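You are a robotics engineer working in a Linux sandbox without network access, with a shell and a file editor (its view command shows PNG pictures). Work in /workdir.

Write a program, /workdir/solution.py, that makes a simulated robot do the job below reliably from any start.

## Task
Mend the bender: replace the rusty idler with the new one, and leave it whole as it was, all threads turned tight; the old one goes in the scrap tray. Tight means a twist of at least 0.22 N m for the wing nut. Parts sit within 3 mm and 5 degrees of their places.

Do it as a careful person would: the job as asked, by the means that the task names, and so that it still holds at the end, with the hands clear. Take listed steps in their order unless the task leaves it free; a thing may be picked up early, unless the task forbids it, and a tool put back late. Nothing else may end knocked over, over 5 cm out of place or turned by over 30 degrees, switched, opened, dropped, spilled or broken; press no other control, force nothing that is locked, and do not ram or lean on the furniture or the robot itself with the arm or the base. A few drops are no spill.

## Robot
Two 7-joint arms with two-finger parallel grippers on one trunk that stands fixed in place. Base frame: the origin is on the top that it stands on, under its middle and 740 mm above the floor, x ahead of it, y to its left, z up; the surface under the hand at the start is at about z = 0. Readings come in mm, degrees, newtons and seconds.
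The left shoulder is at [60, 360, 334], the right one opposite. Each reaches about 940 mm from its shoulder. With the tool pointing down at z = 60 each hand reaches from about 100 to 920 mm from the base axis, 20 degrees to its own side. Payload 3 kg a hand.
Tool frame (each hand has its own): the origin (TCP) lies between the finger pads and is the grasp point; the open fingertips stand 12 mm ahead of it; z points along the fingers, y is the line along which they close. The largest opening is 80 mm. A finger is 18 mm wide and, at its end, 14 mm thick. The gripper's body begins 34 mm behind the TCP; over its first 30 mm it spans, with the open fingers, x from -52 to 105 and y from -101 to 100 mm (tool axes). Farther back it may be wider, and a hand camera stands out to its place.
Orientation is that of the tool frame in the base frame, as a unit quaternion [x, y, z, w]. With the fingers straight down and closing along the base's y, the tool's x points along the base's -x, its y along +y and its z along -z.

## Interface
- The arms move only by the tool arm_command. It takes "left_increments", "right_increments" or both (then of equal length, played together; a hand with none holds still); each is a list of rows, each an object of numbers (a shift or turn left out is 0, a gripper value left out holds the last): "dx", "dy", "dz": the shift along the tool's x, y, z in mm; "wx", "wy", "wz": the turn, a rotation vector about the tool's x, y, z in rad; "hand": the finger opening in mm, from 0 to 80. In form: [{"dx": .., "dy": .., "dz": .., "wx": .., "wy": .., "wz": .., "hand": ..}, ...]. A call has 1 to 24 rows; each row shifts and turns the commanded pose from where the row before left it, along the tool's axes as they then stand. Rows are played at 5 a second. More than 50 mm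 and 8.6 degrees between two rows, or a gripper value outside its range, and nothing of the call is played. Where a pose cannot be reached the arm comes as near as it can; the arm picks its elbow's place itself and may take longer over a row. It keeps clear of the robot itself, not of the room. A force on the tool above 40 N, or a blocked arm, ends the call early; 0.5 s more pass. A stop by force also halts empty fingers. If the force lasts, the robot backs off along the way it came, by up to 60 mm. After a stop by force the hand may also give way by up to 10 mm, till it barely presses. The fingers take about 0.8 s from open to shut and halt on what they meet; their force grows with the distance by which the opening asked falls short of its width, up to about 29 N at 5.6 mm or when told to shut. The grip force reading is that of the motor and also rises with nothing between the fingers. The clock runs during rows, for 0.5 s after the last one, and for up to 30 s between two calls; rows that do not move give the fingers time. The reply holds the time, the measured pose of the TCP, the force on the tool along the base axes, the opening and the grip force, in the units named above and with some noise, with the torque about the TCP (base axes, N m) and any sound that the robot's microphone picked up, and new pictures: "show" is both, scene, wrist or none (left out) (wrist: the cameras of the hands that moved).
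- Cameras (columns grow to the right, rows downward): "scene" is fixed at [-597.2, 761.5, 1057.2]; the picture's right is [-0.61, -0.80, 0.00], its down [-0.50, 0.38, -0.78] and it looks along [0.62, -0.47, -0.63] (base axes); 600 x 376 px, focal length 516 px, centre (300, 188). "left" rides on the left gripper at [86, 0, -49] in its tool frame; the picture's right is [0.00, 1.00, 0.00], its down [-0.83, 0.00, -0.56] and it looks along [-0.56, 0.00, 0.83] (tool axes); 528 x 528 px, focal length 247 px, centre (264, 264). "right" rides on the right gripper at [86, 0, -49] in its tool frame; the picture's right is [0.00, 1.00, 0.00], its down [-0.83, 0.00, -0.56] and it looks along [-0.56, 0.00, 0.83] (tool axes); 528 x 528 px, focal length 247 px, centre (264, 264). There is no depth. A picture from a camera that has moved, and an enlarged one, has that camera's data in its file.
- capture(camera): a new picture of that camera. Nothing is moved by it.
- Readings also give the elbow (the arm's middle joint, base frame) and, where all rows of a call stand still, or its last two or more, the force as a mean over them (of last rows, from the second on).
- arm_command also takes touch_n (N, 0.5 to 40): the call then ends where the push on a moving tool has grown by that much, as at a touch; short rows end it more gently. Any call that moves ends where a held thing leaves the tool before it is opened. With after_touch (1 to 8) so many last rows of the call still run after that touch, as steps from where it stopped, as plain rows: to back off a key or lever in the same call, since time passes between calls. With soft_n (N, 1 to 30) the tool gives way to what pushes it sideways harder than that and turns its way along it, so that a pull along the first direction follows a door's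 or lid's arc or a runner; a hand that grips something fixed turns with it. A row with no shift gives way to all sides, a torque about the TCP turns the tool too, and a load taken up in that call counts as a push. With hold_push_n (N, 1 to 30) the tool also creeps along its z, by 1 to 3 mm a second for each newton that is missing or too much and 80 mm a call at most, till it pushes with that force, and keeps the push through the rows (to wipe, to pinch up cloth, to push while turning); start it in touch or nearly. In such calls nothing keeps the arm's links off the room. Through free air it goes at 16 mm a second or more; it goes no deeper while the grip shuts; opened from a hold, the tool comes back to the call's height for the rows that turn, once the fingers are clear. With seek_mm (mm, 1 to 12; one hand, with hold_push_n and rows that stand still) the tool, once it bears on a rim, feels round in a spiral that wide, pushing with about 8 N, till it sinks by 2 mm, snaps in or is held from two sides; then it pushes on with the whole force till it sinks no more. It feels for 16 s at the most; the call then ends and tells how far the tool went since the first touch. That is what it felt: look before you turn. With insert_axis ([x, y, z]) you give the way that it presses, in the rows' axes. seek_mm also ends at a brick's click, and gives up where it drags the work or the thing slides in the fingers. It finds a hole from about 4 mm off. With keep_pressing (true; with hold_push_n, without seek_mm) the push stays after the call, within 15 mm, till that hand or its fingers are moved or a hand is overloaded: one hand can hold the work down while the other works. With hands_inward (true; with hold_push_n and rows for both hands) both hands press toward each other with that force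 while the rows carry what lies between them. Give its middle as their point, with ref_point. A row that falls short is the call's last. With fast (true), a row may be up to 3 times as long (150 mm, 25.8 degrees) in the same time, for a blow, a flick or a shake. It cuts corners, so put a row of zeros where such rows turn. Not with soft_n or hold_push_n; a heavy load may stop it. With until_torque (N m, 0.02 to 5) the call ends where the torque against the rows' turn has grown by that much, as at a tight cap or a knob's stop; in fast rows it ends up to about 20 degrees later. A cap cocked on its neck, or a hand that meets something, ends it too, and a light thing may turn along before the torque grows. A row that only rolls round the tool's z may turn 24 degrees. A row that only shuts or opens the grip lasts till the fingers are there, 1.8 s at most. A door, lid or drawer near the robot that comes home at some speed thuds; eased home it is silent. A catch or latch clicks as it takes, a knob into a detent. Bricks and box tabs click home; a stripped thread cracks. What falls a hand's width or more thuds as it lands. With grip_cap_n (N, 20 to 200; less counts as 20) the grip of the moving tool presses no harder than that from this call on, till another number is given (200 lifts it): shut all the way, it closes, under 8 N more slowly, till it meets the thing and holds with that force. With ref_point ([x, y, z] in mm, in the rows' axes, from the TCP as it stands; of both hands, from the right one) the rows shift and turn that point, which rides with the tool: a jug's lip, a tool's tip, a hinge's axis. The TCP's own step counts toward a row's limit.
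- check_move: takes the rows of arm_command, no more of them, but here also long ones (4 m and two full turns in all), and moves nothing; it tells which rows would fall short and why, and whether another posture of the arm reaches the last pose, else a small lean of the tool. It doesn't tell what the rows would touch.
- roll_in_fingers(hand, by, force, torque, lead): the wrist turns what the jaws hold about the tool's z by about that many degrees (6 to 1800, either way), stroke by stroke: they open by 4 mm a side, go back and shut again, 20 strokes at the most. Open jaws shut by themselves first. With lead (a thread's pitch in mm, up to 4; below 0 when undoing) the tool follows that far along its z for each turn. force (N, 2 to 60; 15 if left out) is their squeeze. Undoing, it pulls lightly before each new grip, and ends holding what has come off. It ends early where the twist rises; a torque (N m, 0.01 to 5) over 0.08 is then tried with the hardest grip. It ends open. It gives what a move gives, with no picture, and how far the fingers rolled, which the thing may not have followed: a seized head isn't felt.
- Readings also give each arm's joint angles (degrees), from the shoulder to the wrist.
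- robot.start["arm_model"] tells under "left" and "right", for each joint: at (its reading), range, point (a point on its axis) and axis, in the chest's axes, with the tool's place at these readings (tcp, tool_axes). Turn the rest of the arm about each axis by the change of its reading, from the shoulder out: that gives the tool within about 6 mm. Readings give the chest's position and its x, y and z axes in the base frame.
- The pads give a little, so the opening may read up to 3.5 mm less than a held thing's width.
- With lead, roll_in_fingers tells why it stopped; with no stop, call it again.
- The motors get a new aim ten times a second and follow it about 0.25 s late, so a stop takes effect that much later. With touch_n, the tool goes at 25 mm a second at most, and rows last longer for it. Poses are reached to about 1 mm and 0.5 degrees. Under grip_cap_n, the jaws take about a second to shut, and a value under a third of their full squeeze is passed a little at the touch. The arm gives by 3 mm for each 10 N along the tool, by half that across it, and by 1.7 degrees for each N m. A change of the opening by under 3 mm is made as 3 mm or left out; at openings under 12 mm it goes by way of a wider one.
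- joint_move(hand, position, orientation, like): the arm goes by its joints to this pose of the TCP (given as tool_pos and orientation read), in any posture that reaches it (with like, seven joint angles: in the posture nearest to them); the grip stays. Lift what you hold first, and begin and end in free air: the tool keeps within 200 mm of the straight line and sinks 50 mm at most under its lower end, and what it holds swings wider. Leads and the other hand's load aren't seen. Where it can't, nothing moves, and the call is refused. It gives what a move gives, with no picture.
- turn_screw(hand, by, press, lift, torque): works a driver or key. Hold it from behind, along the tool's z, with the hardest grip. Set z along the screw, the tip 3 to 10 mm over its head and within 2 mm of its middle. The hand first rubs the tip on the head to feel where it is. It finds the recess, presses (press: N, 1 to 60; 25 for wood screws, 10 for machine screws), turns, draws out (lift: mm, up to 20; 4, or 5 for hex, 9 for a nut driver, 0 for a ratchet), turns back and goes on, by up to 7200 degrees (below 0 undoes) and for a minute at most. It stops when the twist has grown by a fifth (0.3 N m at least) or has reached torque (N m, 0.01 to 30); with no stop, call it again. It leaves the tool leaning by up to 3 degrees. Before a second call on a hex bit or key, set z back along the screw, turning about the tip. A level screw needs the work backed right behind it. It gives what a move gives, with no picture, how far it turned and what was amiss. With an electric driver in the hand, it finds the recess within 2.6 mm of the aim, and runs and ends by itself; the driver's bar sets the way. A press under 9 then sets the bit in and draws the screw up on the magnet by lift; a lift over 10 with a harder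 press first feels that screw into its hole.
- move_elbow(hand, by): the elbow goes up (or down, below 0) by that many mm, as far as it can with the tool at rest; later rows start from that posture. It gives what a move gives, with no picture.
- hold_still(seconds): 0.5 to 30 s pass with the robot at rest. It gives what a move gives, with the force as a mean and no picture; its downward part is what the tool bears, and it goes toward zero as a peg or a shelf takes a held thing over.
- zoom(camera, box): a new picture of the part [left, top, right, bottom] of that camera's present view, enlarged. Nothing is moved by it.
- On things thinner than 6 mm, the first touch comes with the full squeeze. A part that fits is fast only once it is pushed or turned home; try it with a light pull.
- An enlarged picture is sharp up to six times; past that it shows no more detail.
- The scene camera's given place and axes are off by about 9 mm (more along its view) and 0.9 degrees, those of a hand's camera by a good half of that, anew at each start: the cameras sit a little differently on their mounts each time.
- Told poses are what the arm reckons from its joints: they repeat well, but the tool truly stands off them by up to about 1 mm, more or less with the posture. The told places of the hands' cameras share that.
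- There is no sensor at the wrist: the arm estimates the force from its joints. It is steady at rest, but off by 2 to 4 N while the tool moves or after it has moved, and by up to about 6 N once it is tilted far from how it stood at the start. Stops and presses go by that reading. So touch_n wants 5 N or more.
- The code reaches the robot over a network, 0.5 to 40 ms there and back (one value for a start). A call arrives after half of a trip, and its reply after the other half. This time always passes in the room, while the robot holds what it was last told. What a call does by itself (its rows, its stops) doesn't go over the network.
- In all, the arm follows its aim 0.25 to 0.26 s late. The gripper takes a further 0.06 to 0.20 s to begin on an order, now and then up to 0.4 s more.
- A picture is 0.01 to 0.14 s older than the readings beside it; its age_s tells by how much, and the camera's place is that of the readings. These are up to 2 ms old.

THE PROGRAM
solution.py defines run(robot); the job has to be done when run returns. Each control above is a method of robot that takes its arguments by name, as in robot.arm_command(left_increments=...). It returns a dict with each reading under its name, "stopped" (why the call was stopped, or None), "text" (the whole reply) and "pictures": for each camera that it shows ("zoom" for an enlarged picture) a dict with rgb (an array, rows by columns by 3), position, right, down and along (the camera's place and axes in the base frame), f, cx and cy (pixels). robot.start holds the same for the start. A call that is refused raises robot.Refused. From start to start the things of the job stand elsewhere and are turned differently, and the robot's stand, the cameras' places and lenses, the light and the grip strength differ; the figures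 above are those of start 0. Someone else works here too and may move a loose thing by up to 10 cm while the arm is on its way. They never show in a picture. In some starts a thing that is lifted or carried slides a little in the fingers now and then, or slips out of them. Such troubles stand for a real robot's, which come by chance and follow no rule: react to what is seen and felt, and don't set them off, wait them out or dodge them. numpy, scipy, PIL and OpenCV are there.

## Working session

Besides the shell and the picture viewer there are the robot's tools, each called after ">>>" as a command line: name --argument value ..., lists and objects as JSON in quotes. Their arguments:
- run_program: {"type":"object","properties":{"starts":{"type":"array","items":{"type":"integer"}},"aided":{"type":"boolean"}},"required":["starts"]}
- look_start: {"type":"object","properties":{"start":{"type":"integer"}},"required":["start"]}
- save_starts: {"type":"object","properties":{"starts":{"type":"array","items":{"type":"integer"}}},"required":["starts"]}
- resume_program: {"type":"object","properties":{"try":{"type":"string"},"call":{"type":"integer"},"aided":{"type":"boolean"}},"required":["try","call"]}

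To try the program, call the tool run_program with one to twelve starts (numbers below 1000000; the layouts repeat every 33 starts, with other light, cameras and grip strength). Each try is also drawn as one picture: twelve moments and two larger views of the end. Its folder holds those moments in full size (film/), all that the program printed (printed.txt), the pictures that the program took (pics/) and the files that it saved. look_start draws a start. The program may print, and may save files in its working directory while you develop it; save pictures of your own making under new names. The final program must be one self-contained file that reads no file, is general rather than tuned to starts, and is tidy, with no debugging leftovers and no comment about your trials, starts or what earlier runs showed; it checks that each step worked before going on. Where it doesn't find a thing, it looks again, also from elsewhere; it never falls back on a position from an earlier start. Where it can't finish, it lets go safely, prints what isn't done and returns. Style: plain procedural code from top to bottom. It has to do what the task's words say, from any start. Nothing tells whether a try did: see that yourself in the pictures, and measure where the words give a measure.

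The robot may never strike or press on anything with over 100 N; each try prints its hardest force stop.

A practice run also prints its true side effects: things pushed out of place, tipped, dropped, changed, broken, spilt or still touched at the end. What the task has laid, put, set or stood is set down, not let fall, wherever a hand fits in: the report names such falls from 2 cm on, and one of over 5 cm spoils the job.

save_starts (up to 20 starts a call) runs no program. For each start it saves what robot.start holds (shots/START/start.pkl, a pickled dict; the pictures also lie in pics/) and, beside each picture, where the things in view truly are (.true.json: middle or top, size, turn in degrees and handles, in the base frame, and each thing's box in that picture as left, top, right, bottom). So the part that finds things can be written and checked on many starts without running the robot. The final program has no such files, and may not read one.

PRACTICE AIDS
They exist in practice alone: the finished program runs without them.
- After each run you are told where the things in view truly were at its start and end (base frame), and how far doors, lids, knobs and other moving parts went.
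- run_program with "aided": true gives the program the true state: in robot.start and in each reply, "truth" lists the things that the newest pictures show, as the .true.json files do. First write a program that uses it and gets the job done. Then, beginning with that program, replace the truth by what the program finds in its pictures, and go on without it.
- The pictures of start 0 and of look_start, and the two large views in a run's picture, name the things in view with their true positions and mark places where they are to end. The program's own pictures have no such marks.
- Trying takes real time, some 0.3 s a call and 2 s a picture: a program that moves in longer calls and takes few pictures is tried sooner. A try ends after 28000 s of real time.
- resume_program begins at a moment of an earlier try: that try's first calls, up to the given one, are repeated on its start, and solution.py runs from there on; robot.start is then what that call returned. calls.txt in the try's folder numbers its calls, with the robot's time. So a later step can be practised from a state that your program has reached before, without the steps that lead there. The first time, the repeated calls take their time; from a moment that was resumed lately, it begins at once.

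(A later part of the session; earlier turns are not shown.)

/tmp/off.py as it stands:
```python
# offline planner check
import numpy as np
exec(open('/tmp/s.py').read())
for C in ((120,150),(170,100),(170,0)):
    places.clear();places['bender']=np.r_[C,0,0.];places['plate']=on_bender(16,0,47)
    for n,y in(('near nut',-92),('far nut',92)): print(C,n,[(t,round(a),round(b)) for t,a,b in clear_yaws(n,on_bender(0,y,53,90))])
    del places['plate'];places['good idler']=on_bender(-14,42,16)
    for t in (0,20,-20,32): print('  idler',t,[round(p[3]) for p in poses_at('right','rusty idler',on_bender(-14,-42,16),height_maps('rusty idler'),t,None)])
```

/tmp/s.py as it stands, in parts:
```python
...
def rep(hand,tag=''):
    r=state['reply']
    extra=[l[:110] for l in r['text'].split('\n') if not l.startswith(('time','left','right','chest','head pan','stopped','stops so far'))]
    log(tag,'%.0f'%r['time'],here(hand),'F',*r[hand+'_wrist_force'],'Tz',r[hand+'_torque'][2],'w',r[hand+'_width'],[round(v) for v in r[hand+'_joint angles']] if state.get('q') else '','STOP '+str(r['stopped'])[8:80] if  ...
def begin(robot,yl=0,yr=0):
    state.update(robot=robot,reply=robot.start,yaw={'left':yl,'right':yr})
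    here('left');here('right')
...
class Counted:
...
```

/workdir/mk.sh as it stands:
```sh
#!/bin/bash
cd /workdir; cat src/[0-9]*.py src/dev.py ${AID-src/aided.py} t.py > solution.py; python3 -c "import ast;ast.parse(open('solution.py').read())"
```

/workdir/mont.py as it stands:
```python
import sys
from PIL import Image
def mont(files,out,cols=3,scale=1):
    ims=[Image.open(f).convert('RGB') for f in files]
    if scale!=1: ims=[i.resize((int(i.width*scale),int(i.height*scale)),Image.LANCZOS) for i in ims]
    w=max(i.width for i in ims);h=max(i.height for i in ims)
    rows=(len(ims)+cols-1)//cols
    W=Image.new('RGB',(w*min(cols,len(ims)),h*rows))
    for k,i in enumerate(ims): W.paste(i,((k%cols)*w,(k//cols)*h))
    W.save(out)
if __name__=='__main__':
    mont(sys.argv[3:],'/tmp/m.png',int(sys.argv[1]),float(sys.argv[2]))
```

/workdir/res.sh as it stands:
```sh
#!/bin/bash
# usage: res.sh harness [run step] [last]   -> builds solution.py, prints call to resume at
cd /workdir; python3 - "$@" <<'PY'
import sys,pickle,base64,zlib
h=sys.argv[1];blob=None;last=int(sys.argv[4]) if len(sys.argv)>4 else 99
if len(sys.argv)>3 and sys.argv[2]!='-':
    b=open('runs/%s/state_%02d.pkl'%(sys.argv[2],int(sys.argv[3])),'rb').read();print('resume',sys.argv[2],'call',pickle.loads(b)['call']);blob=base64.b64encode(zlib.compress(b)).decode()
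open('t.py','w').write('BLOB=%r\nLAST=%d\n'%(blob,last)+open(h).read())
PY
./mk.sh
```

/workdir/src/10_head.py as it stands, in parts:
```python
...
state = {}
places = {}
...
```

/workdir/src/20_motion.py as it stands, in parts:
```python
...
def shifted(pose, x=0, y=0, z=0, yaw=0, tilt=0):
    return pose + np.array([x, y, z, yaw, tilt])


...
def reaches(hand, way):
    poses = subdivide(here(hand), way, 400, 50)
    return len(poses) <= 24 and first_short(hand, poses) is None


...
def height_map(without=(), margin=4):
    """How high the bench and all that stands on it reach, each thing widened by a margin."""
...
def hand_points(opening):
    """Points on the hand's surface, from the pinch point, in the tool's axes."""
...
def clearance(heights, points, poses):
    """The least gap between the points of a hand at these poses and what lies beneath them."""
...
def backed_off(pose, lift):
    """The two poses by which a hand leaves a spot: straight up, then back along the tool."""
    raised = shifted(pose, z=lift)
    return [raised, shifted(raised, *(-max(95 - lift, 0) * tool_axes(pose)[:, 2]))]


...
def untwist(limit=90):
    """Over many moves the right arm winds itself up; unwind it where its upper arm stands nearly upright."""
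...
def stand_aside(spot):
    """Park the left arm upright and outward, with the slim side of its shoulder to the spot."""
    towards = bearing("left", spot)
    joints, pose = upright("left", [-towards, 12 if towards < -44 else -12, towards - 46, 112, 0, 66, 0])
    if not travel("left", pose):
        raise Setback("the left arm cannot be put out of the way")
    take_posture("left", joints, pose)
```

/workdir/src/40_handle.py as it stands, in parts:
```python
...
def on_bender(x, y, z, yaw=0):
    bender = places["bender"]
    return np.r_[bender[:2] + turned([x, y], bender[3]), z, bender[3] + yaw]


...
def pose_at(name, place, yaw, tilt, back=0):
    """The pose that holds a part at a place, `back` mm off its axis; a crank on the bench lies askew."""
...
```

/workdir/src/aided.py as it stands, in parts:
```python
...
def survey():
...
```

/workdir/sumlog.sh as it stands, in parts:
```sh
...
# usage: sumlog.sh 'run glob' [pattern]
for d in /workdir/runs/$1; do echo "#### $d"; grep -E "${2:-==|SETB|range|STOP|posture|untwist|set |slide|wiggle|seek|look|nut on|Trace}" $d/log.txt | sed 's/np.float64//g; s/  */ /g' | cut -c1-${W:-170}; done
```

>>> run_program --starts '[2,3,11,13,16,30,22,29,25,12,14,8]' --aided true

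```text
start 2: the program ran to its end; ended at 108 s after 91 calls; force stops 0; side effects: none; picture: runs/038_start2/film.png
truly, at the start (base frame, mm): idler middle [156.0, 142.0, 31.0], turned -90.0 degrees; idler middle [218.0, 300.0, 15.0], turned -11.0 degrees; top plate middle [172.0, 100.0, 57.0], turned -90.0 degrees; crank middle [225.0, 100.0, 100.0], turned 0.0 degrees; wing nut middle [170.0, 192.0, 65.0], turned -90.0 degrees; wing nut middle [170.0, 8.0, 65.0], turned -90.0 degrees; shaft cap middle [187.0, 100.0, 102.0], turned -90.0 degrees; rusty idler middle [156.0, 58.0, 31.0], turned -90.0 degrees; scrap tray top [210.0, -220.0, 4.0], turned -90.0 degrees; leaflet middle [389.0, 169.0, 133.0], turned -90.0 degrees; rolled hoop middle [490.0, -200.0, 10.0], turned -90.0 degrees
truly, at the end (base frame, mm): idler middle [156.0, 142.0, 31.0], turned -90.0 degrees; idler middle [195.0, -76.0, 15.0], turned -83.0 degrees; drive roller middle [186.0, 100.0, 59.0], turned -90.0 degrees; top plate middle [172.0, 100.0, 57.0], turned -90.0 degrees; wing nut middle [170.0, 192.0, 65.0], turned -90.0 degrees; wing nut middle [170.0, 8.0, 65.0], turned -90.0 degrees; shaft cap middle [255.0, -60.0, 10.0], turned 162.0 degrees; rusty idler middle [156.0, 58.0, 31.0], turned -90.0 degrees; scrap tray middle [210.0, -220.0, 15.0], turned -90.0 degrees; leaflet middle [389.0, 169.0, 133.0], turned -90.0 degrees; rolled hoop middle [490.0, -200.0, 10.0], turned -90.0 degrees; rolled hoop middle [510.0, -360.0, 10.0], turned -90.0 degrees
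all done

start 3: the program ran to its end; ended at 124 s after 196 calls; force stops 0; side effects: none; picture: runs/038_start3/film.png
truly, at the start (base frame, mm): idler middle [106.0, 192.0, 31.0], turned -90.0 degrees; idler middle [206.0, 415.0, 15.0], turned 90.0 degrees; top plate middle [122.0, 150.0, 57.0], turned -90.0 degrees; crank middle [175.0, 150.0, 100.0], turned 0.0 degrees; wing nut middle [120.0, 58.0, 65.0], turned -90.0 degrees; shaft cap middle [137.0, 150.0, 102.0], turned -90.0 degrees; rusty idler middle [106.0, 108.0, 31.0], turned -90.0 degrees; scrap tray top [160.0, -170.0, 4.0], turned -90.0 degrees; leaflet middle [422.0, 374.0, 133.0], turned -88.0 degrees; rolled hoop middle [460.0, -310.0, 10.0], turned -90.0 degrees; rolled hoop middle [440.0, -150.0, 10.0], turned -90.0 degrees
truly, at the end (base frame, mm): idler middle [106.0, 192.0, 31.0], turned -90.0 degrees; idler middle [420.0, -13.0, 15.0], turned 19.0 degrees; drive roller middle [136.0, 150.0, 59.0], turned -90.0 degrees; top plate middle [122.0, 150.0, 57.0], turned -90.0 degrees; crank middle [314.0, -134.0, 30.0], turned -46.0 degrees; wing nut middle [120.0, 242.0, 65.0], turned -90.0 degrees; wing nut middle [120.0, 58.0, 65.0], turned -90.0 degrees; shaft cap middle [286.0, 45.0, 10.0], turned -110.0 degrees; rusty idler middle [106.0, 108.0, 31.0], turned -90.0 degrees; scrap tray top [160.0, -170.0, 4.0], turned -90.0 degrees; rolled hoop middle [440.0, -150.0, 10.0], turned -90.0 degrees; rolled hoop middle [460.0, -310.0, 10.0], turned -90.0 degrees; scrap tray middle [160.0, -170.0, 15.0], turned -90.0 degrees; leaflet middle [422.0, 374.0, 133.0], turned -88.0 degrees
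all done

start 11: the program ran to its end; ended at 119 s after 88 calls; force stops 0; side effects: none; picture: runs/038_start11/film.png
truly, at the start (base frame, mm): idler middle [156.0, 142.0, 31.0], turned -90.0 degrees; idler middle [181.0, 350.0, 15.0], turned -37.0 degrees; top plate middle [172.0, 100.0, 57.0], turned -90.0 degrees; crank middle [225.0, 100.0, 100.0], turned 0.0 degrees; wing nut middle [170.0, 192.0, 65.0], turned -90.0 degrees; wing nut middle [170.0, 8.0, 65.0], turned -90.0 degrees; shaft cap middle [187.0, 100.0, 102.0], turned -90.0 degrees; rusty idler middle [156.0, 58.0, 31.0], turned -90.0 degrees; scrap tray top [210.0, -220.0, 4.0], turned -90.0 degrees; leaflet middle [445.0, 361.0, 133.0], turned -88.0 degrees; rolled hoop middle [510.0, -360.0, 10.0], turned -90.0 degrees; rolled hoop middle [490.0, -200.0, 10.0], turned -90.0 degrees
truly, at the end (base frame, mm): idler middle [156.0, 142.0, 31.0], turned -90.0 degrees; idler middle [420.0, -16.0, 15.0], turned -115.0 degrees; drive roller middle [186.0, 100.0, 59.0], turned -90.0 degrees; top plate middle [172.0, 100.0, 57.0], turned -90.0 degrees; crank middle [374.0, -225.0, 30.0], turned -45.0 degrees; wing nut middle [170.0, 192.0, 65.0], turned -90.0 degrees; wing nut middle [170.0, 8.0, 65.0], turned -90.0 degrees; shaft cap middle [405.0, -90.0, 10.0], turned -174.0 degrees; rusty idler middle [156.0, 58.0, 31.0], turned -90.0 degrees; scrap tray top [210.0, -220.0, 4.0], turned -90.0 degrees; rolled hoop middle [490.0, -200.0, 10.0], turned -90.0 degrees; scrap tray middle [210.0, -220.0, 15.0], turned -90.0 degrees; rolled hoop middle [510.0, -360.0, 10.0], turned -90.0 degrees; leaflet middle [445.0, 361.0, 133.0], turned -88.0 degrees
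all done

start 13: the program ran to its end; ended at 142 s after 111 calls; force stops 0; side effects: none; picture: runs/038_start13/film.png
truly, at the start (base frame, mm): idler middle [106.0, 192.0, 31.0], turned -90.0 degrees; idler middle [186.0, 327.0, 15.0], turned -51.0 degrees; top plate middle [122.0, 150.0, 57.0], turned -90.0 degrees; crank middle [175.0, 150.0, 100.0], turned 0.0 degrees; wing nut middle [120.0, 242.0, 65.0], turned -90.0 degrees; wing nut middle [120.0, 58.0, 65.0], turned -90.0 degrees; shaft cap middle [137.0, 150.0, 102.0], turned -90.0 degrees; rusty idler middle [106.0, 108.0, 31.0], turned -90.0 degrees; scrap tray top [160.0, -170.0, 4.0], turned -90.0 degrees; rolled hoop middle [460.0, -310.0, 10.0], turned -90.0 degrees; rolled hoop middle [440.0, -150.0, 10.0], turned -90.0 degrees; leaflet middle [403.0, 227.0, 133.0], turned -92.0 degrees
truly, at the end (base frame, mm): idler middle [106.0, 192.0, 31.0], turned -90.0 degrees; idler middle [196.0, -30.0, 15.0], turned -39.0 degrees; drive roller middle [136.0, 150.0, 59.0], turned -90.0 degrees; top plate middle [122.0, 150.0, 57.0], turned -90.0 degrees; crank middle [433.0, -420.0, 30.0], turned 0.0 degrees; wing nut middle [120.0, 242.0, 65.0], turned -90.0 degrees; wing nut middle [120.0, 58.0, 65.0], turned -90.0 degrees; shaft cap middle [240.0, 15.0, 10.0], turned -66.0 degrees; rusty idler middle [106.0, 108.0, 31.0], turned -90.0 degrees; scrap tray top [160.0, -170.0, 4.0], turned -90.0 degrees; scrap tray middle [160.0, -170.0, 15.0], turned -90.0 degrees; rolled hoop middle [440.0, -150.0, 10.0], turned -90.0 degrees; leaflet middle [403.0, 227.0, 133.0], turned -92.0 degrees
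idl new idler the right hand did not get through: out of reach
all done

start 16: the program ran to its end; ended at 133 s after 111 calls; force stops 0; side effects: none; picture: runs/038_start16/film.png
truly, at the start (base frame, mm): idler middle [106.0, 192.0, 31.0], turned -90.0 degrees; top plate middle [122.0, 150.0, 57.0], turned -90.0 degrees; crank middle [175.0, 150.0, 100.0], turned 0.0 degrees; wing nut middle [120.0, 242.0, 65.0], turned -90.0 degrees; wing nut middle [120.0, 58.0, 65.0], turned -90.0 degrees; shaft cap middle [137.0, 150.0, 102.0], turned -90.0 degrees; rusty idler middle [106.0, 108.0, 31.0], turned -90.0 degrees; scrap tray top [160.0, -170.0, 4.0], turned -90.0 degrees; rolled hoop middle [460.0, -310.0, 10.0], turned -90.0 degrees; rolled hoop middle [440.0, -150.0, 10.0], turned -90.0 degrees; leaflet middle [385.0, 409.0, 133.0], turned -85.0 degrees; scrap tray middle [160.0, -170.0, 15.0], turned -90.0 degrees
truly, at the end (base frame, mm): idler middle [106.0, 192.0, 31.0], turned -90.0 degrees; idler middle [406.0, 30.0, 15.0], turned 47.0 degrees; drive roller middle [136.0, 150.0, 59.0], turned -91.0 degrees; top plate middle [122.0, 150.0, 57.0], turned -90.0 degrees; crank middle [314.0, -135.0, 30.0], turned -46.0 degrees; wing nut middle [120.0, 242.0, 65.0], turned -90.0 degrees; wing nut middle [120.0, 58.0, 65.0], turned -90.0 degrees; shaft cap middle [286.0, 46.0, 10.0], turned -111.0 degrees; rusty idler middle [106.0, 108.0, 31.0], turned -90.0 degrees; scrap tray top [160.0, -170.0, 4.0], turned -90.0 degrees; rolled hoop middle [460.0, -310.0, 10.0], turned -90.0 degrees; rolled hoop middle [440.0, -150.0, 10.0], turned -90.0 degrees; scrap tray middle [160.0, -170.0, 15.0], turned -90.0 degrees
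all done

start 30: the program ran to its end; ended at 111 s after 111 calls; force stops 0; side effects: none; picture: runs/038_start30/film.png
truly, at the start (base frame, mm): idler middle [156.0, 142.0, 31.0], turned -90.0 degrees; idler middle [71.0, 230.0, 15.0], turned 171.0 degrees; top plate middle [172.0, 100.0, 57.0], turned -90.0 degrees; crank middle [225.0, 100.0, 100.0], turned 0.0 degrees; wing nut middle [170.0, 192.0, 65.0], turned -90.0 degrees; wing nut middle [170.0, 8.0, 65.0], turned -90.0 degrees; shaft cap middle [187.0, 100.0, 102.0], turned -90.0 degrees; rusty idler middle [156.0, 58.0, 31.0], turned -90.0 degrees; scrap tray top [210.0, -220.0, 4.0], turned -90.0 degrees; leaflet middle [448.0, 388.0, 133.0], turned -73.0 degrees; rolled hoop middle [490.0, -200.0, 10.0], turned -90.0 degrees; rolled hoop middle [510.0, -360.0, 10.0], turned -90.0 degrees; scrap tray middle [210.0, -220.0, 15.0], turned -90.0 degrees
truly, at the end (base frame, mm): idler middle [156.0, 142.0, 31.0], turned -90.0 degrees; idler middle [71.0, 230.0, 15.0], turned 171.0 degrees; drive roller middle [186.0, 100.0, 59.0], turned -90.0 degrees; top plate middle [172.0, 100.0, 57.0], turned -90.0 degrees; crank middle [462.0, 30.0, 30.0], turned 0.0 degrees; wing nut middle [170.0, 192.0, 65.0], turned -90.0 degrees; wing nut middle [170.0, 8.0, 65.0], turned -90.0 degrees; shaft cap middle [404.0, -89.0, 10.0], turned -174.0 degrees; rusty idler middle [156.0, 58.0, 31.0], turned -90.0 degrees; scrap tray top [210.0, -220.0, 4.0], turned -90.0 degrees; rolled hoop middle [510.0, -360.0, 10.0], turned -90.0 degrees; scrap tray middle [210.0, -220.0, 15.0], turned -90.0 degrees; rolled hoop middle [490.0, -200.0, 10.0], turned -90.0 degrees
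idl new idler no grip reaches the new idler
idl new idler no grip reaches the new idler
idl new idler no grip reaches the new idler
idl new idler no grip reaches the new idler
idl new idler no grip reaches the new idler

start 22: the program ran to its end; ended at 108 s after 92 calls; force stops 0; side effects: none; picture: runs/038_start22/film.png
truly, at the start (base frame, mm): idler middle [106.0, 192.0, 31.0], turned -90.0 degrees; idler middle [0.0, 214.0, 15.0], turned -154.0 degrees; top plate middle [122.0, 150.0, 57.0], turned -90.0 degrees; crank middle [175.0, 150.0, 100.0], turned 0.0 degrees; wing nut middle [120.0, 242.0, 65.0], turned -90.0 degrees; wing nut middle [120.0, 58.0, 65.0], turned -90.0 degrees; shaft cap middle [137.0, 150.0, 102.0], turned -90.0 degrees; rusty idler middle [106.0, 108.0, 31.0], turned -90.0 degrees; scrap tray top [160.0, -170.0, 4.0], turned -90.0 degrees; leaflet middle [347.0, 470.0, 133.0], turned -100.0 degrees; rolled hoop middle [460.0, -310.0, 10.0], turned -90.0 degrees; rolled hoop middle [440.0, -150.0, 10.0], turned -90.0 degrees
truly, at the end (base frame, mm): idler middle [106.0, 192.0, 31.0], turned -90.0 degrees; idler middle [405.0, 31.0, 15.0], turned -166.0 degrees; drive roller middle [136.0, 150.0, 59.0], turned -91.0 degrees; top plate middle [122.0, 150.0, 57.0], turned -90.0 degrees; crank middle [314.0, -134.0, 30.0], turned -45.0 degrees; wing nut middle [120.0, 242.0, 65.0], turned -90.0 degrees; wing nut middle [120.0, 58.0, 65.0], turned -90.0 degrees; shaft cap middle [285.0, 45.0, 10.0], turned -111.0 degrees; rusty idler middle [106.0, 108.0, 31.0], turned -90.0 degrees; scrap tray top [160.0, -170.0, 4.0], turned -90.0 degrees; rolled hoop middle [440.0, -150.0, 10.0], turned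 -90.0 degrees; scrap tray middle [160.0, -170.0, 15.0], turned -90.0 degrees; rolled hoop middle [460.0, -310.0, 10.0], turned -90.0 degrees; leaflet middle [347.0, 470.0, 133.0], turned -100.0 degrees
all done

start 29: the program ran to its end; ended at 124 s after 99 calls; force stops 0; side effects: none; picture: runs/038_start29/film.png
truly, at the start (base frame, mm): idler middle [156.0, 42.0, 31.0], turned -90.0 degrees; idler middle [98.0, 229.0, 15.0], turned 32.0 degrees; top plate middle [172.0, 0.0, 57.0], turned -90.0 degrees; crank middle [225.0, 0.0, 100.0], turned 0.0 degrees; wing nut middle [170.0, 92.0, 65.0], turned -90.0 degrees; wing nut middle [170.0, -92.0, 65.0], turned -90.0 degrees; shaft cap middle [187.0, 0.0, 102.0], turned -90.0 degrees; rusty idler middle [156.0, -42.0, 31.0], turned -90.0 degrees; scrap tray top [210.0, -320.0, 4.0], turned -90.0 degrees; leaflet middle [494.0, 139.0, 133.0], turned -93.0 degrees; rolled hoop middle [490.0, -300.0, 10.0], turned -90.0 degrees; rolled hoop middle [510.0, -460.0, 10.0], turned -90.0 degrees
truly, at the end (base frame, mm): idler middle [156.0, 42.0, 31.0], turned -90.0 degrees; idler middle [405.0, -391.0, 15.0], turned -59.0 degrees; drive roller middle [186.0, 0.0, 59.0], turned -90.0 degrees; top plate middle [172.0, 0.0, 57.0], turned -90.0 degrees; crank middle [311.0, -89.0, 30.0], turned 0.0 degrees; wing nut middle [170.0, 92.0, 65.0], turned -90.0 degrees; wing nut middle [170.0, -92.0, 65.0], turned -90.0 degrees; shaft cap middle [390.0, -256.0, 10.0], turned -96.0 degrees; rusty idler middle [156.0, -42.0, 31.0], turned -90.0 degrees; scrap tray top [210.0, -320.0, 4.0], turned -90.0 degrees; rolled hoop middle [510.0, -460.0, 10.0], turned -90.0 degrees; rolled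 hoop middle [490.0, -300.0, 10.0], turned -90.0 degrees; scrap tray middle [210.0, -320.0, 15.0], turned -90.0 degrees
all done

start 25: the program ran to its end; ended at 106 s after 78 calls; force stops 0; side effects: none; picture: runs/038_start25/film.png
truly, at the start (base frame, mm): idler middle [106.0, 192.0, 31.0], turned -90.0 degrees; idler middle [231.0, 393.0, 15.0], turned 151.0 degrees; top plate middle [122.0, 150.0, 57.0], turned -90.0 degrees; crank middle [175.0, 150.0, 100.0], turned 0.0 degrees; wing nut middle [120.0, 242.0, 65.0], turned -90.0 degrees; wing nut middle [120.0, 58.0, 65.0], turned -90.0 degrees; shaft cap middle [137.0, 150.0, 102.0], turned -90.0 degrees; rusty idler middle [106.0, 108.0, 31.0], turned -90.0 degrees; scrap tray top [160.0, -170.0, 4.0], turned -90.0 degrees; leaflet middle [434.0, 399.0, 133.0], turned -87.0 degrees; rolled hoop middle [460.0, -310.0, 10.0], turned -90.0 degrees; rolled hoop middle [440.0, -150.0, 10.0], turned -90.0 degrees
truly, at the end (base frame, mm): idler middle [106.0, 192.0, 31.0], turned -90.0 degrees; idler middle [231.0, 393.0, 15.0], turned 151.0 degrees; drive roller middle [136.0, 150.0, 59.0], turned -90.0 degrees; top plate middle [122.0, 150.0, 57.0], turned -90.0 degrees; crank middle [252.0, 214.0, 12.0], turned -133.0 degrees; wing nut middle [120.0, 242.0, 65.0], turned -90.0 degrees; wing nut middle [120.0, 58.0, 65.0], turned -90.0 degrees; shaft cap middle [285.0, 45.0, 10.0], turned -111.0 degrees; rusty idler middle [106.0, 108.0, 31.0], turned -90.0 degrees; scrap tray top [160.0, -170.0, 4.0], turned -90.0 degrees; leaflet middle [434.0, 399.0, 133.0], turned -87.0 degrees; rolled hoop middle [440.0, -150.0, 10.0], turned -90.0 degrees
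park crank the crank slipped out of the fingers
park crank the fingers met something on the way down
park crank no grip reaches the crank
park crank no grip reaches the crank
park crank no grip reaches the crank

start 12: the program ran to its end; ended at 311 s after 2120 calls; force stops 0; side effects: none; picture: runs/038_start12/film.png
truly, at the start (base frame, mm): idler middle [106.0, 192.0, 31.0], turned -90.0 degrees; idler middle [29.0, 167.0, 15.0], turned 19.0 degrees; top plate middle [122.0, 150.0, 57.0], turned -90.0 degrees; crank middle [175.0, 150.0, 100.0], turned 0.0 degrees; wing nut middle [120.0, 242.0, 65.0], turned -90.0 degrees; wing nut middle [120.0, 58.0, 65.0], turned -90.0 degrees; shaft cap middle [137.0, 150.0, 102.0], turned -90.0 degrees; rusty idler middle [106.0, 108.0, 31.0], turned -90.0 degrees; scrap tray top [160.0, -170.0, 4.0], turned -90.0 degrees; leaflet middle [332.0, 469.0, 133.0], turned -109.0 degrees; rolled hoop middle [460.0, -310.0, 10.0], turned -90.0 degrees; rolled hoop middle [440.0, -150.0, 10.0], turned -90.0 degrees; scrap tray middle [160.0, -170.0, 15.0], turned -90.0 degrees
truly, at the end (base frame, mm): idler middle [106.0, 192.0, 31.0], turned -90.0 degrees; idler middle [29.0, 167.0, 15.0], turned 19.0 degrees; top plate middle [122.0, 150.0, 57.0], turned -90.0 degrees; crank middle [314.0, -134.0, 30.0], turned -44.0 degrees; wing nut middle [120.0, 242.0, 65.0], turned -90.0 degrees; wing nut middle [120.0, 58.0, 65.0], turned -90.0 degrees; shaft cap middle [285.0, 46.0, 10.0], turned -119.0 degrees; rusty idler middle [106.0, 108.0, 31.0], turned -90.0 degrees; scrap tray top [160.0, -170.0, 4.0], turned -90.0 degrees; rolled hoop middle [460.0, -310.0, 10.0], turned -90.0 degrees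; rolled hoop middle [440.0, -150.0, 10.0], turned -90.0 degrees; scrap tray middle [160.0, -170.0, 15.0], turned -90.0 degrees; leaflet middle [332.0, 469.0, 133.0], turned -109.0 degrees
idl new idler no grip reaches the new idler
idl new idler no grip reaches the new idler
idl new idler no grip reaches the new idler
idl new idler no grip reaches the new idler
idl new idler no grip reaches the new idler

start 14: the program ran to its end; ended at 72 s after 57 calls; force stops 0; side effects: none; picture: runs/038_start14/film.png
truly, at the start (base frame, mm): idler middle [106.0, 192.0, 31.0], turned -90.0 degrees; idler middle [280.0, 366.0, 15.0], turned 130.0 degrees; top plate middle [122.0, 150.0, 57.0], turned -90.0 degrees; crank middle [175.0, 150.0, 100.0], turned 0.0 degrees; wing nut middle [120.0, 242.0, 65.0], turned -90.0 degrees; wing nut middle [120.0, 58.0, 65.0], turned -90.0 degrees; shaft cap middle [137.0, 150.0, 102.0], turned -90.0 degrees; rusty idler middle [106.0, 108.0, 31.0], turned -90.0 degrees; scrap tray top [160.0, -170.0, 4.0], turned -90.0 degrees; leaflet middle [448.0, 343.0, 133.0], turned -93.0 degrees; rolled hoop middle [460.0, -310.0, 10.0], turned -90.0 degrees; rolled hoop middle [440.0, -150.0, 10.0], turned -90.0 degrees
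truly, at the end (base frame, mm): idler middle [106.0, 192.0, 31.0], turned -90.0 degrees; idler middle [280.0, 366.0, 15.0], turned 130.0 degrees; drive roller middle [136.0, 150.0, 59.0], turned -90.0 degrees; top plate middle [122.0, 150.0, 57.0], turned -90.0 degrees; crank middle [303.0, 131.0, 12.0], turned -175.0 degrees; wing nut middle [120.0, 242.0, 65.0], turned -90.0 degrees; wing nut middle [120.0, 58.0, 65.0], turned -90.0 degrees; rusty idler middle [106.0, 108.0, 31.0], turned -90.0 degrees; leaflet middle [457.0, 346.0, 133.0], turned -91.0 degrees
park crank the crank slipped out of the fingers
park crank no grip reaches the crank
park crank no grip reaches the crank
park crank no grip reaches the crank
park crank no grip reaches the crank

start 8: the program ran to its end; ended at 365 s after 2540 calls; force stops 0; side effects: none; picture: runs/038_start8/film.png
truly, at the start (base frame, mm): idler middle [106.0, 192.0, 31.0], turned -90.0 degrees; idler middle [17.0, 150.0, 15.0], turned -119.0 degrees; top plate middle [122.0, 150.0, 57.0], turned -90.0 degrees; crank middle [175.0, 150.0, 100.0], turned 0.0 degrees; wing nut middle [120.0, 242.0, 65.0], turned -90.0 degrees; wing nut middle [120.0, 58.0, 65.0], turned -90.0 degrees; shaft cap middle [137.0, 150.0, 102.0], turned -90.0 degrees; scrap tray top [160.0, -170.0, 4.0], turned -90.0 degrees; rolled hoop middle [460.0, -310.0, 10.0], turned -90.0 degrees; leaflet middle [400.0, 269.0, 133.0], turned -106.0 degrees; rolled hoop middle [440.0, -150.0, 10.0], turned -90.0 degrees
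truly, at the end (base frame, mm): idler middle [106.0, 192.0, 31.0], turned -90.0 degrees; idler middle [17.0, 150.0, 15.0], turned -119.0 degrees; top plate middle [122.0, 150.0, 57.0], turned -90.0 degrees; crank middle [431.0, -419.0, 30.0], turned 0.0 degrees; wing nut middle [120.0, 242.0, 65.0], turned -90.0 degrees; wing nut middle [120.0, 58.0, 65.0], turned -90.0 degrees; shaft cap middle [225.0, 15.0, 10.0], turned 153.0 degrees; scrap tray top [160.0, -170.0, 4.0], turned -90.0 degrees; rolled hoop middle [460.0, -310.0, 10.0], turned -90.0 degrees; rolled hoop middle [440.0, -150.0, 10.0], turned -90.0 degrees; scrap tray middle [160.0, -170.0, 15.0], turned -90.0 degrees
idl new idler no grip reaches the new idler
idl new idler no grip reaches the new idler
idl new idler no grip reaches the new idler
idl new idler no grip reaches the new idler
idl new idler no grip reaches the new idler
```

```bash
cd /workdir && for s in 25 14; do grep -B3 -A2 "slipped" runs/038_start$s/log.txt | sed 's/  */ /g' | cut -c1-200; done; for s in 12 8 30 13; do echo "## $s"; awk '/== done 1/{f=1} f' runs/038_start$s/log.txt | sed 's/  */ /g' | awk '/SETBACK/{c++} c<1||/SETBACK/' > /tmp/x; grep -v chk /tmp/x | head -6 | cut -c1-200;  grep chk /tmp/x | sed 's/.*chk \(\[[^]]*\]\).*(row [0-9]*: \([^;]*\);.*/\1 \2/' | uniq -c | head -12; done
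```

```text
== done 0 park cap cpu 1.7 t 48.4 calls 22
grip {'name': 'crank', 'hand': 'right', 'tilt': 0, 'back': 0, 'turn': 0, 'pose': array([136., 150., 77., 0., 0.])}
took crank 60 [135.9 150. 77. 0.1 -0.1] F 1.3 -1.7 -0.3 Tz 0.11 w 26.0 [50, 24, 29, 133, -25, 28, 99] 
SETBACK the crank slipped out of the fingers
 63 [136.7 149.9 122.2 0.1 -0.2] F 1.4 -1.1 -1.1 Tz 0.24 w 0.0 [47, 17, 34, 134, -18, 33, 94] STOP in row 4 (right hand): the held thing left the tool; the commanded pose 
LOST [([252.0, 214.0, 12.0], -133.0, 88, [-4.0, 29.0])]
grip {'name': 'crank', 'hand': 'right', 'tilt': 0, 'back': 0, 'turn': 0, 'pose': array([136., 150., 77., 0., 0.])}
took crank 59 [135.9 150.1 76.8 0. -0.1] F 1.8 -1.5 -0.5 Tz 0.3 w 26.0 [37, 28, 41, 132, -36, 31, 107] 
 lifted 62 [136.3 149.9 122. -0. -0.1] F 3.5 -2.0 -1.9 Tz 0.09 w 26.0 [31, 22, 49, 133, -29, 36, 102] 
SETBACK the crank slipped out of the fingers
 63 [136.2 150.7 171.7 -0. -0.3] F 2.6 -0.9 -0.6 Tz -0.13 w 0.0 [25, 14, 56, 133, -19, 40, 95] STOP in row 2 (right hand): the held thing left the tool; the commanded pose ['heard: thud']
LOST [([303.0, 131.0, 12.0], -175.0, 88, [-4.0, 29.0])]
## 12
== done 1 park crank cpu 0.7 t 72.7 calls 21
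direct None
posture 80 [435.8 703.7 442.5 48.2 -0.1] F 1.3 1.8 0.9 Tz 0.14 w 80.1 [92, 13, -139, 112, 9, 78, -1] 
SETBACK no grip reaches the new idler
SETBACK no grip reaches the new idler
SETBACK no grip reaches the new idler
      4 [ 29. 167. 15. 204.4 10. ] the arm would meet the robot's body
      6 [ 29. 167. 15. 210.4 10. ] the arm would meet the robot's body
      2 [ 29. 167. 15. 30.4 -10. ] the arm would meet the robot's body
      2 [ 29. 167. 15. 24.4 -10. ] the arm would meet the robot's body
      2 [ 29. 167. 15. 198.4 20. ] the arm would meet the robot's body
      2 [ 29. 167. 15. 18.4 -20. ] the arm would meet the robot's body
      4 [ 29. 167. 15. 204.4 10. ] the arm would meet the robot's body
      6 [ 29. 167. 15. 210.4 10. ] the arm would meet the robot's body
      2 [ 29. 167. 15. 198.4 10. ] the arm would meet the robot's body
      6 [ 29. 167. 15. 216.4 10. ] the arm would meet the robot's body
      2 [ 29. 167. 15. 30.4 -10. ] the arm would meet the robot's body
      2 [ 29. 167. 15. 24.4 -10. ] the arm would meet the robot's body
## 8
== done 1 park crank cpu 0.8 t 76.9 calls 22
direct None
SETBACK no grip reaches the new idler
SETBACK no grip reaches the new idler
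SETBACK no grip reaches the new idler
SETBACK no grip reaches the new idler
      2 [ 17. 150. 15. 139.8 0. ] the arm would meet the robot's body
      2 [ 17. 150. 15. 145.8 0. ] the arm would meet the robot's body
      3 [ 17. 150. 15. 205.8 0. ] the arm would meet the robot's body
      1 [ 17. 150. 15. 205.8 0. ] the arm would meet the other arm
      4 [ 17. 150. 15. 211.8 0. ] the arm would meet the robot's body
      4 [ 17. 150. 15. 217.8 0. ] the arm would meet the robot's body
      2 [ 17. 150. 15. 37.8 0. ] the arm would meet the robot's body
      2 [ 17. 150. 15. 217.8 10. ] the arm would meet the robot's body
      2 [ 17. 150. 15. 223.8 10. ] the arm would meet the robot's body
      2 [ 17. 150. 15. 229.8 10. ] the arm would meet the robot's body
      2 [ 17. 150. 15. 37.8 10. ] the arm would meet the other arm
      2 [ 17. 150. 15. 49.8 -10. ] the arm would meet the robot's body
## 30
== done 1 park crank cpu 0.8 t 74.3 calls 22
direct None
posture 78 [449.2 705.7 427. 48.9 0.1] F -0.5 0.9 0.1 Tz 0.03 w 80.0 [79, 14, -126, 112, 11, 76, -1] 
SETBACK no grip reaches the new idler
SETBACK no grip reaches the new idler
SETBACK no grip reaches the new idler
      6 [ 67.1 224.2 15. 55.9 -25. ] the arm would meet the robot's body
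      6 [ 67.1 224.2 18.5 55.9 -30. ] the arm would meet the robot's body
## 13
== done 1 park crank cpu 0.8 t 76.3 calls 22
direct None
posture 82 [395.8 771.4 411.4 42.7 0.1] F -0.1 -1.1 -0.5 Tz -0.15 w 80.1 [12, -11, -59, 112, -10, 74, 0] 
grip {'name': 'new idler', 'hand': 'right', 'tilt': -25, 'back': 0, 'turn': None, 'pose': array([186. , 327. , 15. , 154.6, -25. ])}
look new idler [186. 327. 0. -51.] [186. 327. 0. -51.] tilt 0 [0. 0. 0. 0.]
SETBACK the right hand did not get through: out of reach
```

```bash
cd /workdir && ls runs/038_start25/pics | tail -4; python3 mont.py 2 1 $(ls runs/038_start25/pics/*right.png | tail -1) $(ls runs/038_start14/pics/*right.png | tail -1)
```

```text
073_right.json
073_right.png
074_zoom.json
074_zoom.png
```

View /tmp/m.png

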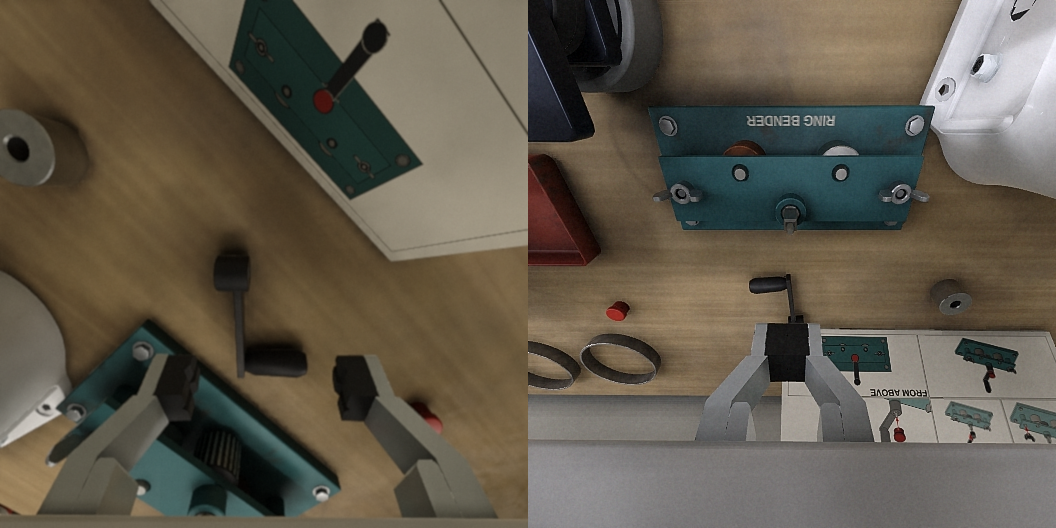

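```bash
cd /workdir && cat > t_x.py <<'E'
def run(robot):
    begin(Counted(robot));state.update(held=None,swing={},parked=set(),q=1);state['failed poses']=[]
    survey();untwist(-1);rep('right')
    global log
    L=log;log=lambda *a:None
    for C,xy in (((120,150),(17,150)),((120,150),(29,167)),((120,150),(10,149)),((170,100),(71,230)),((170,0),(41,141))):
        places['bender']=np.r_[C,0,0.];places['good idler']=on_bender(-14,42,16);name='new idler';places[name]=np.r_[xy,0,0.]
        stand_aside(places[name]);L('####',xy)
        H=height_map(without=[name],margin=2);pts=hand_points(60)
        for back in (0,7) if xy[0]==71 else (0,):
          for tilt in range(-35,61,10) if xy[0]!=71 else (-35,-30,-25,-20,40,45,50,55,60):
            row=''
            for yaw in range(-70,341,10):
                pose=pose_at(name,places[name],yaw,tilt,back);raised,hover=backed_off(pose,55)
                geo=clearance(H,pts,[pose,raised,hover])>0
                if not geo and xy[0]!=71: row+=' ';continue
                if not geo and not (40<yaw<140 and tilt<0 or (yaw>270 or yaw<-20) and tilt>0): row+=' ';continue
                ok=reaches('right',[np.r_[250,120,260,yaw,0],shifted(hover,z=100),hover,raised,pose])
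                row+=('#' if ok else '.') if geo else ('+' if ok else ',')
            L('%d %3d |%s|'%(back,tilt,row))
E
./res.sh t_x.py -
```

```text
(no output)
```

>>> run_program --starts '[28]' --aided true

```text
start 28: the program ran to its end; ended at 40 s after 431 calls; force stops 0; side effects: none; picture: runs/039_start28/film.png
truly, at the start (base frame, mm): idler middle [106.0, 192.0, 31.0], turned -90.0 degrees; idler middle [10.0, 149.0, 15.0], turned -163.0 degrees; top plate middle [122.0, 150.0, 57.0], turned -90.0 degrees; crank middle [175.0, 150.0, 100.0], turned 0.0 degrees; wing nut middle [120.0, 242.0, 65.0], turned -90.0 degrees; wing nut middle [120.0, 58.0, 65.0], turned -90.0 degrees; shaft cap middle [137.0, 150.0, 102.0], turned -90.0 degrees; rusty idler middle [106.0, 108.0, 31.0], turned -90.0 degrees; scrap tray top [160.0, -170.0, 4.0], turned -90.0 degrees; rolled hoop middle [460.0, -310.0, 10.0], turned -90.0 degrees; leaflet middle [429.0, 397.0, 133.0], turned -86.0 degrees; rolled hoop middle [440.0, -150.0, 10.0], turned -90.0 degrees; scrap tray middle [160.0, -170.0, 15.0], turned -90.0 degrees
truly, at the end (base frame, mm): idler middle [106.0, 192.0, 31.0], turned -90.0 degrees; idler middle [10.0, 149.0, 15.0], turned -163.0 degrees; drive roller middle [136.0, 150.0, 59.0], turned -90.0 degrees; top plate middle [122.0, 150.0, 57.0], turned -90.0 degrees; crank middle [175.0, 150.0, 100.0], turned 0.0 degrees; wing nut middle [120.0, 242.0, 65.0], turned -90.0 degrees; wing nut middle [120.0, 58.0, 65.0], turned -90.0 degrees; shaft cap middle [137.0, 150.0, 102.0], turned -90.0 degrees; rusty idler middle [106.0, 108.0, 31.0], turned -90.0 degrees; scrap tray top [160.0, -170.0, 4.0], turned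 -90.0 degrees; leaflet middle [429.0, 397.0, 133.0], turned -86.0 degrees
```

```bash
cd /workdir && echo "       -70    0        90       180      270"; cat runs/039_start28/log.txt | cut -c1-150 | grep -v '|  *|'
```

```text
       -70    0        90       180      270
posture 8 [467.7 715.8 395.5  50.2  -0.1] F 0.5 0.1 -1.3 Tz 0.12 w 80.0 [60, 14, -107, 112, 14, 73, -2]  
untwist 24 [399.5 123.  314.2  99.8  -0.2] F -1.1 -1.2 -0.1 Tz -0.07 w 80.0 [12, 11, 45, 110, -8, 62, -39]  
posture 25 [410.9 107.2 331.5 102.2  -0.2] F -0.4 -0.3 1.0 Tz 0.15 w 80.0 [10, 8, 44, 110, -6, 64, -45]  
posture 27 [398.9 124.1 313.6 100.1  -0.2] F 0.3 -0.9 -1.1 Tz 0.12 w 80.0 [53, 8, 2, 110, 0, 62, -45]  
 27 [398.9 124.1 313.6 100.1  -0.2] F 0.3 -0.9 -1.1 Tz 0.12 w 80.0 [53, 8, 2, 110, 0, 62, -45]  
#### (17, 150)
0 -35 |     .                                   .|
0 -25 |     .                                   .|
0 -15 |            .                #            |
0  -5 |  ...    ....        #     ###        ##. |
0   5 |   .     ###   ##   ##.    ....   ##   #  |
0  15 |           #   ..             .           |
0  25 |                       .                  |
0  35 |       #               .                  |
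0  45 |                       ..                 |
0  55 |                       ..                 |
#### (29, 167)
0 -35 |        .                                 |
0 -25 |         ..                               |
0 -15 |         ...                              |
0  -5 |          #                               |
0   5 |                            #             |
0  15 |   #                       ...         #  |
0  25 |                           ..             |
0  35 |                          .               |
0  45 |                          .               |
0  55 |                         ..               |
#### (10, 149)
0 -35 |    ..                                  ..|
0 -25 |    ..                                  ..|
0 -15 |    .                                   . |
0  -5 |  ...     ...        #     ###    .   #.. |
0   5 |   .     .##    #   ...     ...   ..   #  |
0  15 |           #   ##     .                   |
0  25 |                      ..                  |
0  35 |                      ..                  |
0  45 |                      ...                 |
0  55 |                      ...                 |
#### (71, 230)
0 -35 |            ,,++++++,                     |
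0 -30 |            ,,+++##+,                     |
0 -25 |            ,,,,+#,,,                     |
0 -20 |            ,,,,,,,,,                     |
0  40 |,,,,,                              ,,,,,,,|
0  45 |,,,,,                              ,,,,,,,|
0  50 |,+,,,                              +++,,,,|
0  55 |,+,,,                              +++,,,,|
0  60 |++,,,                              ,++,,,,|
7 -35 |            ,++++++++                     |
7 -30 |            ,,++++#++                     |
7 -25 |            ,,++++#++                     |
7 -20 |            ,,,++#+,,                     |
7  40 |,,,,,                              ,,,,,,,|
7  45 |,++,,                              ++++,,,|
7  50 |,++,,                              ++++,,,|
7  55 |+++,,                              ++++,,,|
7  60 |+++,,                              ,+++,,,|
#### (41, 141)
0 -35 |                         ##               |
0 -25 |                         ##               |
0 -15 |..         .      #       #   ##    ##    |
0  -5 |....     .##     ####     ##############  |
0   5 |...     ##############     ############   |
0  15 |.       #   ########         .      #     |
0  25 |       ##                                 |
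0  35 |       ##                                 |
0  45 |      ###                                 |
0  55 |                       .                  |
```

```bash
cd /workdir && grep -l "slipped\|left the tool" runs/*/log.txt; for f in $(grep -l "left the tool" runs/*/log.txt); do echo $f; grep -B4 "left the tool" $f | grep -E "took|lifted|left the tool|untwist" | sed 's/  */ /g' | cut -c1-120; done; grep -h "slid\b\|slides" runs/*/printed.txt | head
```

```text
runs/012_start17/log.txt
runs/023_start17/log.txt
runs/026_start0/log.txt
runs/030_start1/log.txt
runs/030_start2/log.txt
runs/031_start1/log.txt
runs/033_start17/log.txt
runs/034_start17/log.txt
runs/035_start17/log.txt
runs/038_start14/log.txt
runs/038_start25/log.txt
runs/012_start17/log.txt
up 142 [170.4 92.1 86. ] yaw 179.7 F -1.5 0.6 0.0 T -0.04 -0.17 0.11 w 0.0 STOP in row 3 (right hand): the held thing le
runs/023_start17/log.txt
tip tight 438 [170.2 90.9 72.3] yaw 99.7 F -1.9 -0.7 -0.4 T 0.02 -0.3 0.04 w 15.6 STOP in row 3 (right hand): the held t
runs/026_start0/log.txt
undo 63 53.4 365 [119.9 241.9 64.9 324.2 32. ] F 0.3 -0.4 1.9 Tz 0.07 w 15.9 STOP in row 9 (right hand): the held thing 
runs/030_start1/log.txt
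stroke 38 57.0 191 [119.8 58.4 69.3 204.1 0.1] F 0.0 -0.2 -0.5 Tz -0.01 w 15.8 [26, 20, 49, 149, -41, 22, -93] STOP in r
stroke 38 59.7 262 [119.7 58.3 71.7 204.4 0. ] F -0.3 -0.2 -0.2 Tz 0.02 w 15.8 [20, 22, 54, 149, -46, 25, -90] STOP in r
stroke 74 60.9 301 [118.3 56.3 72.2 240.9 -0.2] F -0.7 0.0 3.1 Tz 0.02 w 15.8 [12, 27, 60, 148, -53, 29, -122] STOP in r
runs/030_start2/log.txt
stroke 73 62.0 654 [165.8 10. 72.5 -22. 32. ] F 5.4 7.2 -0.3 Tz 0.05 w 15.9 [20, 40, 35, 124, -164, -32, -122] STOP in r
stroke 39 62.2 661 [172.4 4.4 74.1 -56.7 31.6] F 2.5 0.9 -2.7 Tz 0.27 w 15.5 [1, 35, 45, 142, -137, -11, -126] STOP in r
runs/031_start1/log.txt
stroke 75 54.5 117 [118. 55.8 66.2 241.5 -0.1] F -10.2 5.0 1.9 Tz 0.09 w 15.8 [25, 20, 49, 149, -43, 23, -128] STOP in r
stroke 66 55.1 133 [117.8 56.3 66.7 232.4 0.3] F -7.6 7.4 0.6 Tz -0.02 w 15.8 [25, 20, 49, 149, -43, 22, -120] STOP in r
stroke 75 55.5 148 [117.7 55.4 67.1 241.4 0.2] F -4.3 2.8 0.5 Tz 0.07 w 15.8 [21, 22, 52, 149, -46, 24, -126] STOP in ro
runs/033_start17/log.txt
took rusty idler 463 [ 404.6 -390.6 15.1 39.9 32. ] F 0.2 -0.5 -1.3 Tz -0.11 w 39.4 [15, 22, -12, 145, -22, 41, -18] 
 466 [ 404. -390.8 57.5 40.1 32. ] F 1.2 0.2 -2.1 Tz -0.24 w 0.0 [15, 14, -12, 147, -22, 47, -18] STOP in row 5 (right h
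runs/034_start17/log.txt
took plate 474 [185.5 -0.3 64.2 89.8 -0.2] F -0.4 0.4 -1.0 Tz -0.01 w 26.9 [-34, -25, 117, 154, 59, 26, -61] 
 lifted 478 [185. 0.2 129. 90. -0.1] F -1.5 -0.2 -7.7 Tz 0.1 w 26.9 [-5, -25, 84, 157, 46, 35, -52] 
SETBACK the right hand did not get through: stopped in row 1 (right hand): the held thing left the tool; the commanded p
 482 [ 345.6 -134.7 82.4 89.5 0.2] F -2.4 0.8 -1.5 Tz 0.1 w 0.0 [-72, -8, 116, 161, 24, 17, -68] STOP in row 1 (right ha
runs/035_start17/log.txt
took new idler 583 [102. 222.9 15.1 130.9 -19.7] F -3.9 1.1 -1.4 Tz -0.08 w 39.8 [99, 37, -11, 120, 67, 20, -103] 
 lifted 587 [101.7 222.2 70.2 130.8 -19.7] F -2.9 1.7 -4.8 Tz -0.09 w 39.8 [102, 29, -16, 124, 59, 24, -95] 
 594 [ 374.9 -134.7 68. 80.4 -19.9] F -1.1 0.3 -1.7 Tz -0.01 w 0.0 [148, -21, -120, 164, 14, -7, -70] STOP in row 1 (rig
runs/038_start14/log.txt
took crank 59 [135.9 150.1 76.8 0. -0.1] F 1.8 -1.5 -0.5 Tz 0.3 w 26.0 [37, 28, 41, 132, -36, 31, 107] 
 lifted 62 [136.3 149.9 122. -0. -0.1] F 3.5 -2.0 -1.9 Tz 0.09 w 26.0 [31, 22, 49, 133, -29, 36, 102] 
 63 [136.2 150.7 171.7 -0. -0.3] F 2.6 -0.9 -0.6 Tz -0.13 w 0.0 [25, 14, 56, 133, -19, 40, 95] STOP in row 2 (right hand
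runs/038_start25/log.txt
took crank 60 [135.9 150. 77. 0.1 -0.1] F 1.3 -1.7 -0.3 Tz 0.11 w 26.0 [50, 24, 29, 133, -25, 28, 99] 
 63 [136.7 149.9 122.2 0.1 -0.2] F 1.4 -1.1 -1.1 Tz 0.24 w 0.0 [47, 17, 34, 134, -18, 33, 94] STOP in row 4 (right hand)
{'at': [19.98, -1.15, 4.38, 126.97, 0.11, 54.17, 24.3], 'range': [[-164.0, 164.0], [-99.0, 99.0], [-164.0, 164.0], [6.0, 174.0], [-164.0, 164.0], [-33.0, 179.0], [-209.0, 119.0]], 'point': [[60.0, -360.0, 0.0], [60.0, -360.0, 0.0], [54.1, -362.2, 316.0], [129.2, -328.1, 317.6], [456.9, -180.0, 159.7], [456.9, -180.0, 159.7], [537.1, -143.8, 52.7]], 'axis': [[0.0, 0.0, 1.0], [-0.3417, 0.9398, 0.0], [-0.0188, -0.0068, 0.9998], [-0.4125, 0.911, -0.0015], [0.7389, 0.3336, -0.5854], [-0.4115, 0.9114, 0.0], [0.0, 0.0, -1.0]], 'slides': [False, False, False, False, False, False, False], 'tcp': [537.1, -143.8, -47.3], 'tool_axes': [[-1.0, 0.0, 0.0], [0.0, 1.0, 0.0], [0.0, 0.0, -1.0]]}
```

```bash
cd /workdir && cat dev.py off.py | head -50; cat > /tmp/a.py <<'E'
import glob,json,cv2,numpy as np
ims=[]
for d in ['035_start1','035_start17','035_start23','038_start2','038_start3','038_start11','038_start13','038_start16','038_start22','038_start29','038_start25','035_start0']:
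    for f in sorted(glob.glob(f'/workdir/runs/{d}/pics/*zoom.png')): ims.append(cv2.resize(cv2.imread(f),(220,220),interpolation=cv2.INTER_AREA))
print(len(ims))
ims=ims[:32]+[np.zeros((220,220,3),np.uint8)]*(32-len(ims))
cv2.imwrite('/tmp/m.png',np.vstack([np.hstack(ims[i:i+8]) for i in range(0,32,8)]))
E
python3 /tmp/a.py
```

```text
import json,glob,numpy as np
from PIL import Image
np.set_printoptions(precision=1,suppress=True,linewidth=160)
def load(f):
    d=json.load(open(f[:-4]+'.json'))
    d={k:(np.array(v,float) if isinstance(v,list) else v) for k,v in d.items()}
    d['rgb']=np.array(Image.open(f).convert('RGB'));return d
def ray(p,u,v): return p['along']+p['right']*(u-p['cx'])/p['f']+p['down']*(v-p['cy'])/p['f']
def hit(p,u,v,axis,val):
    r=ray(p,u,v);return p['position']+r*(val-p['position'][axis])/r[axis]
# offline planner check
import numpy as np
exec(open('/workdir/solution.py').read())
for C in ((120,150),(170,100),(170,0)):
    places.clear();places['bender']=np.r_[C,0,0.];places['plate']=on_bender(16,0,47)
    for n,y in(('near nut',-92),('far nut',92)): print(C,n,[(t,round(a),round(b)) for t,a,b in clear_yaws(n,on_bender(0,y,53,90))])
    del places['plate'];places['good idler']=on_bender(-14,42,16)
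    for t in (0,20,-20,32): print('  idler',t,[round(p[3]) for p in poses_at('right','rusty idler',on_bender(-14,-42,16),height_maps('rusty idler'),t,None)])
31
```

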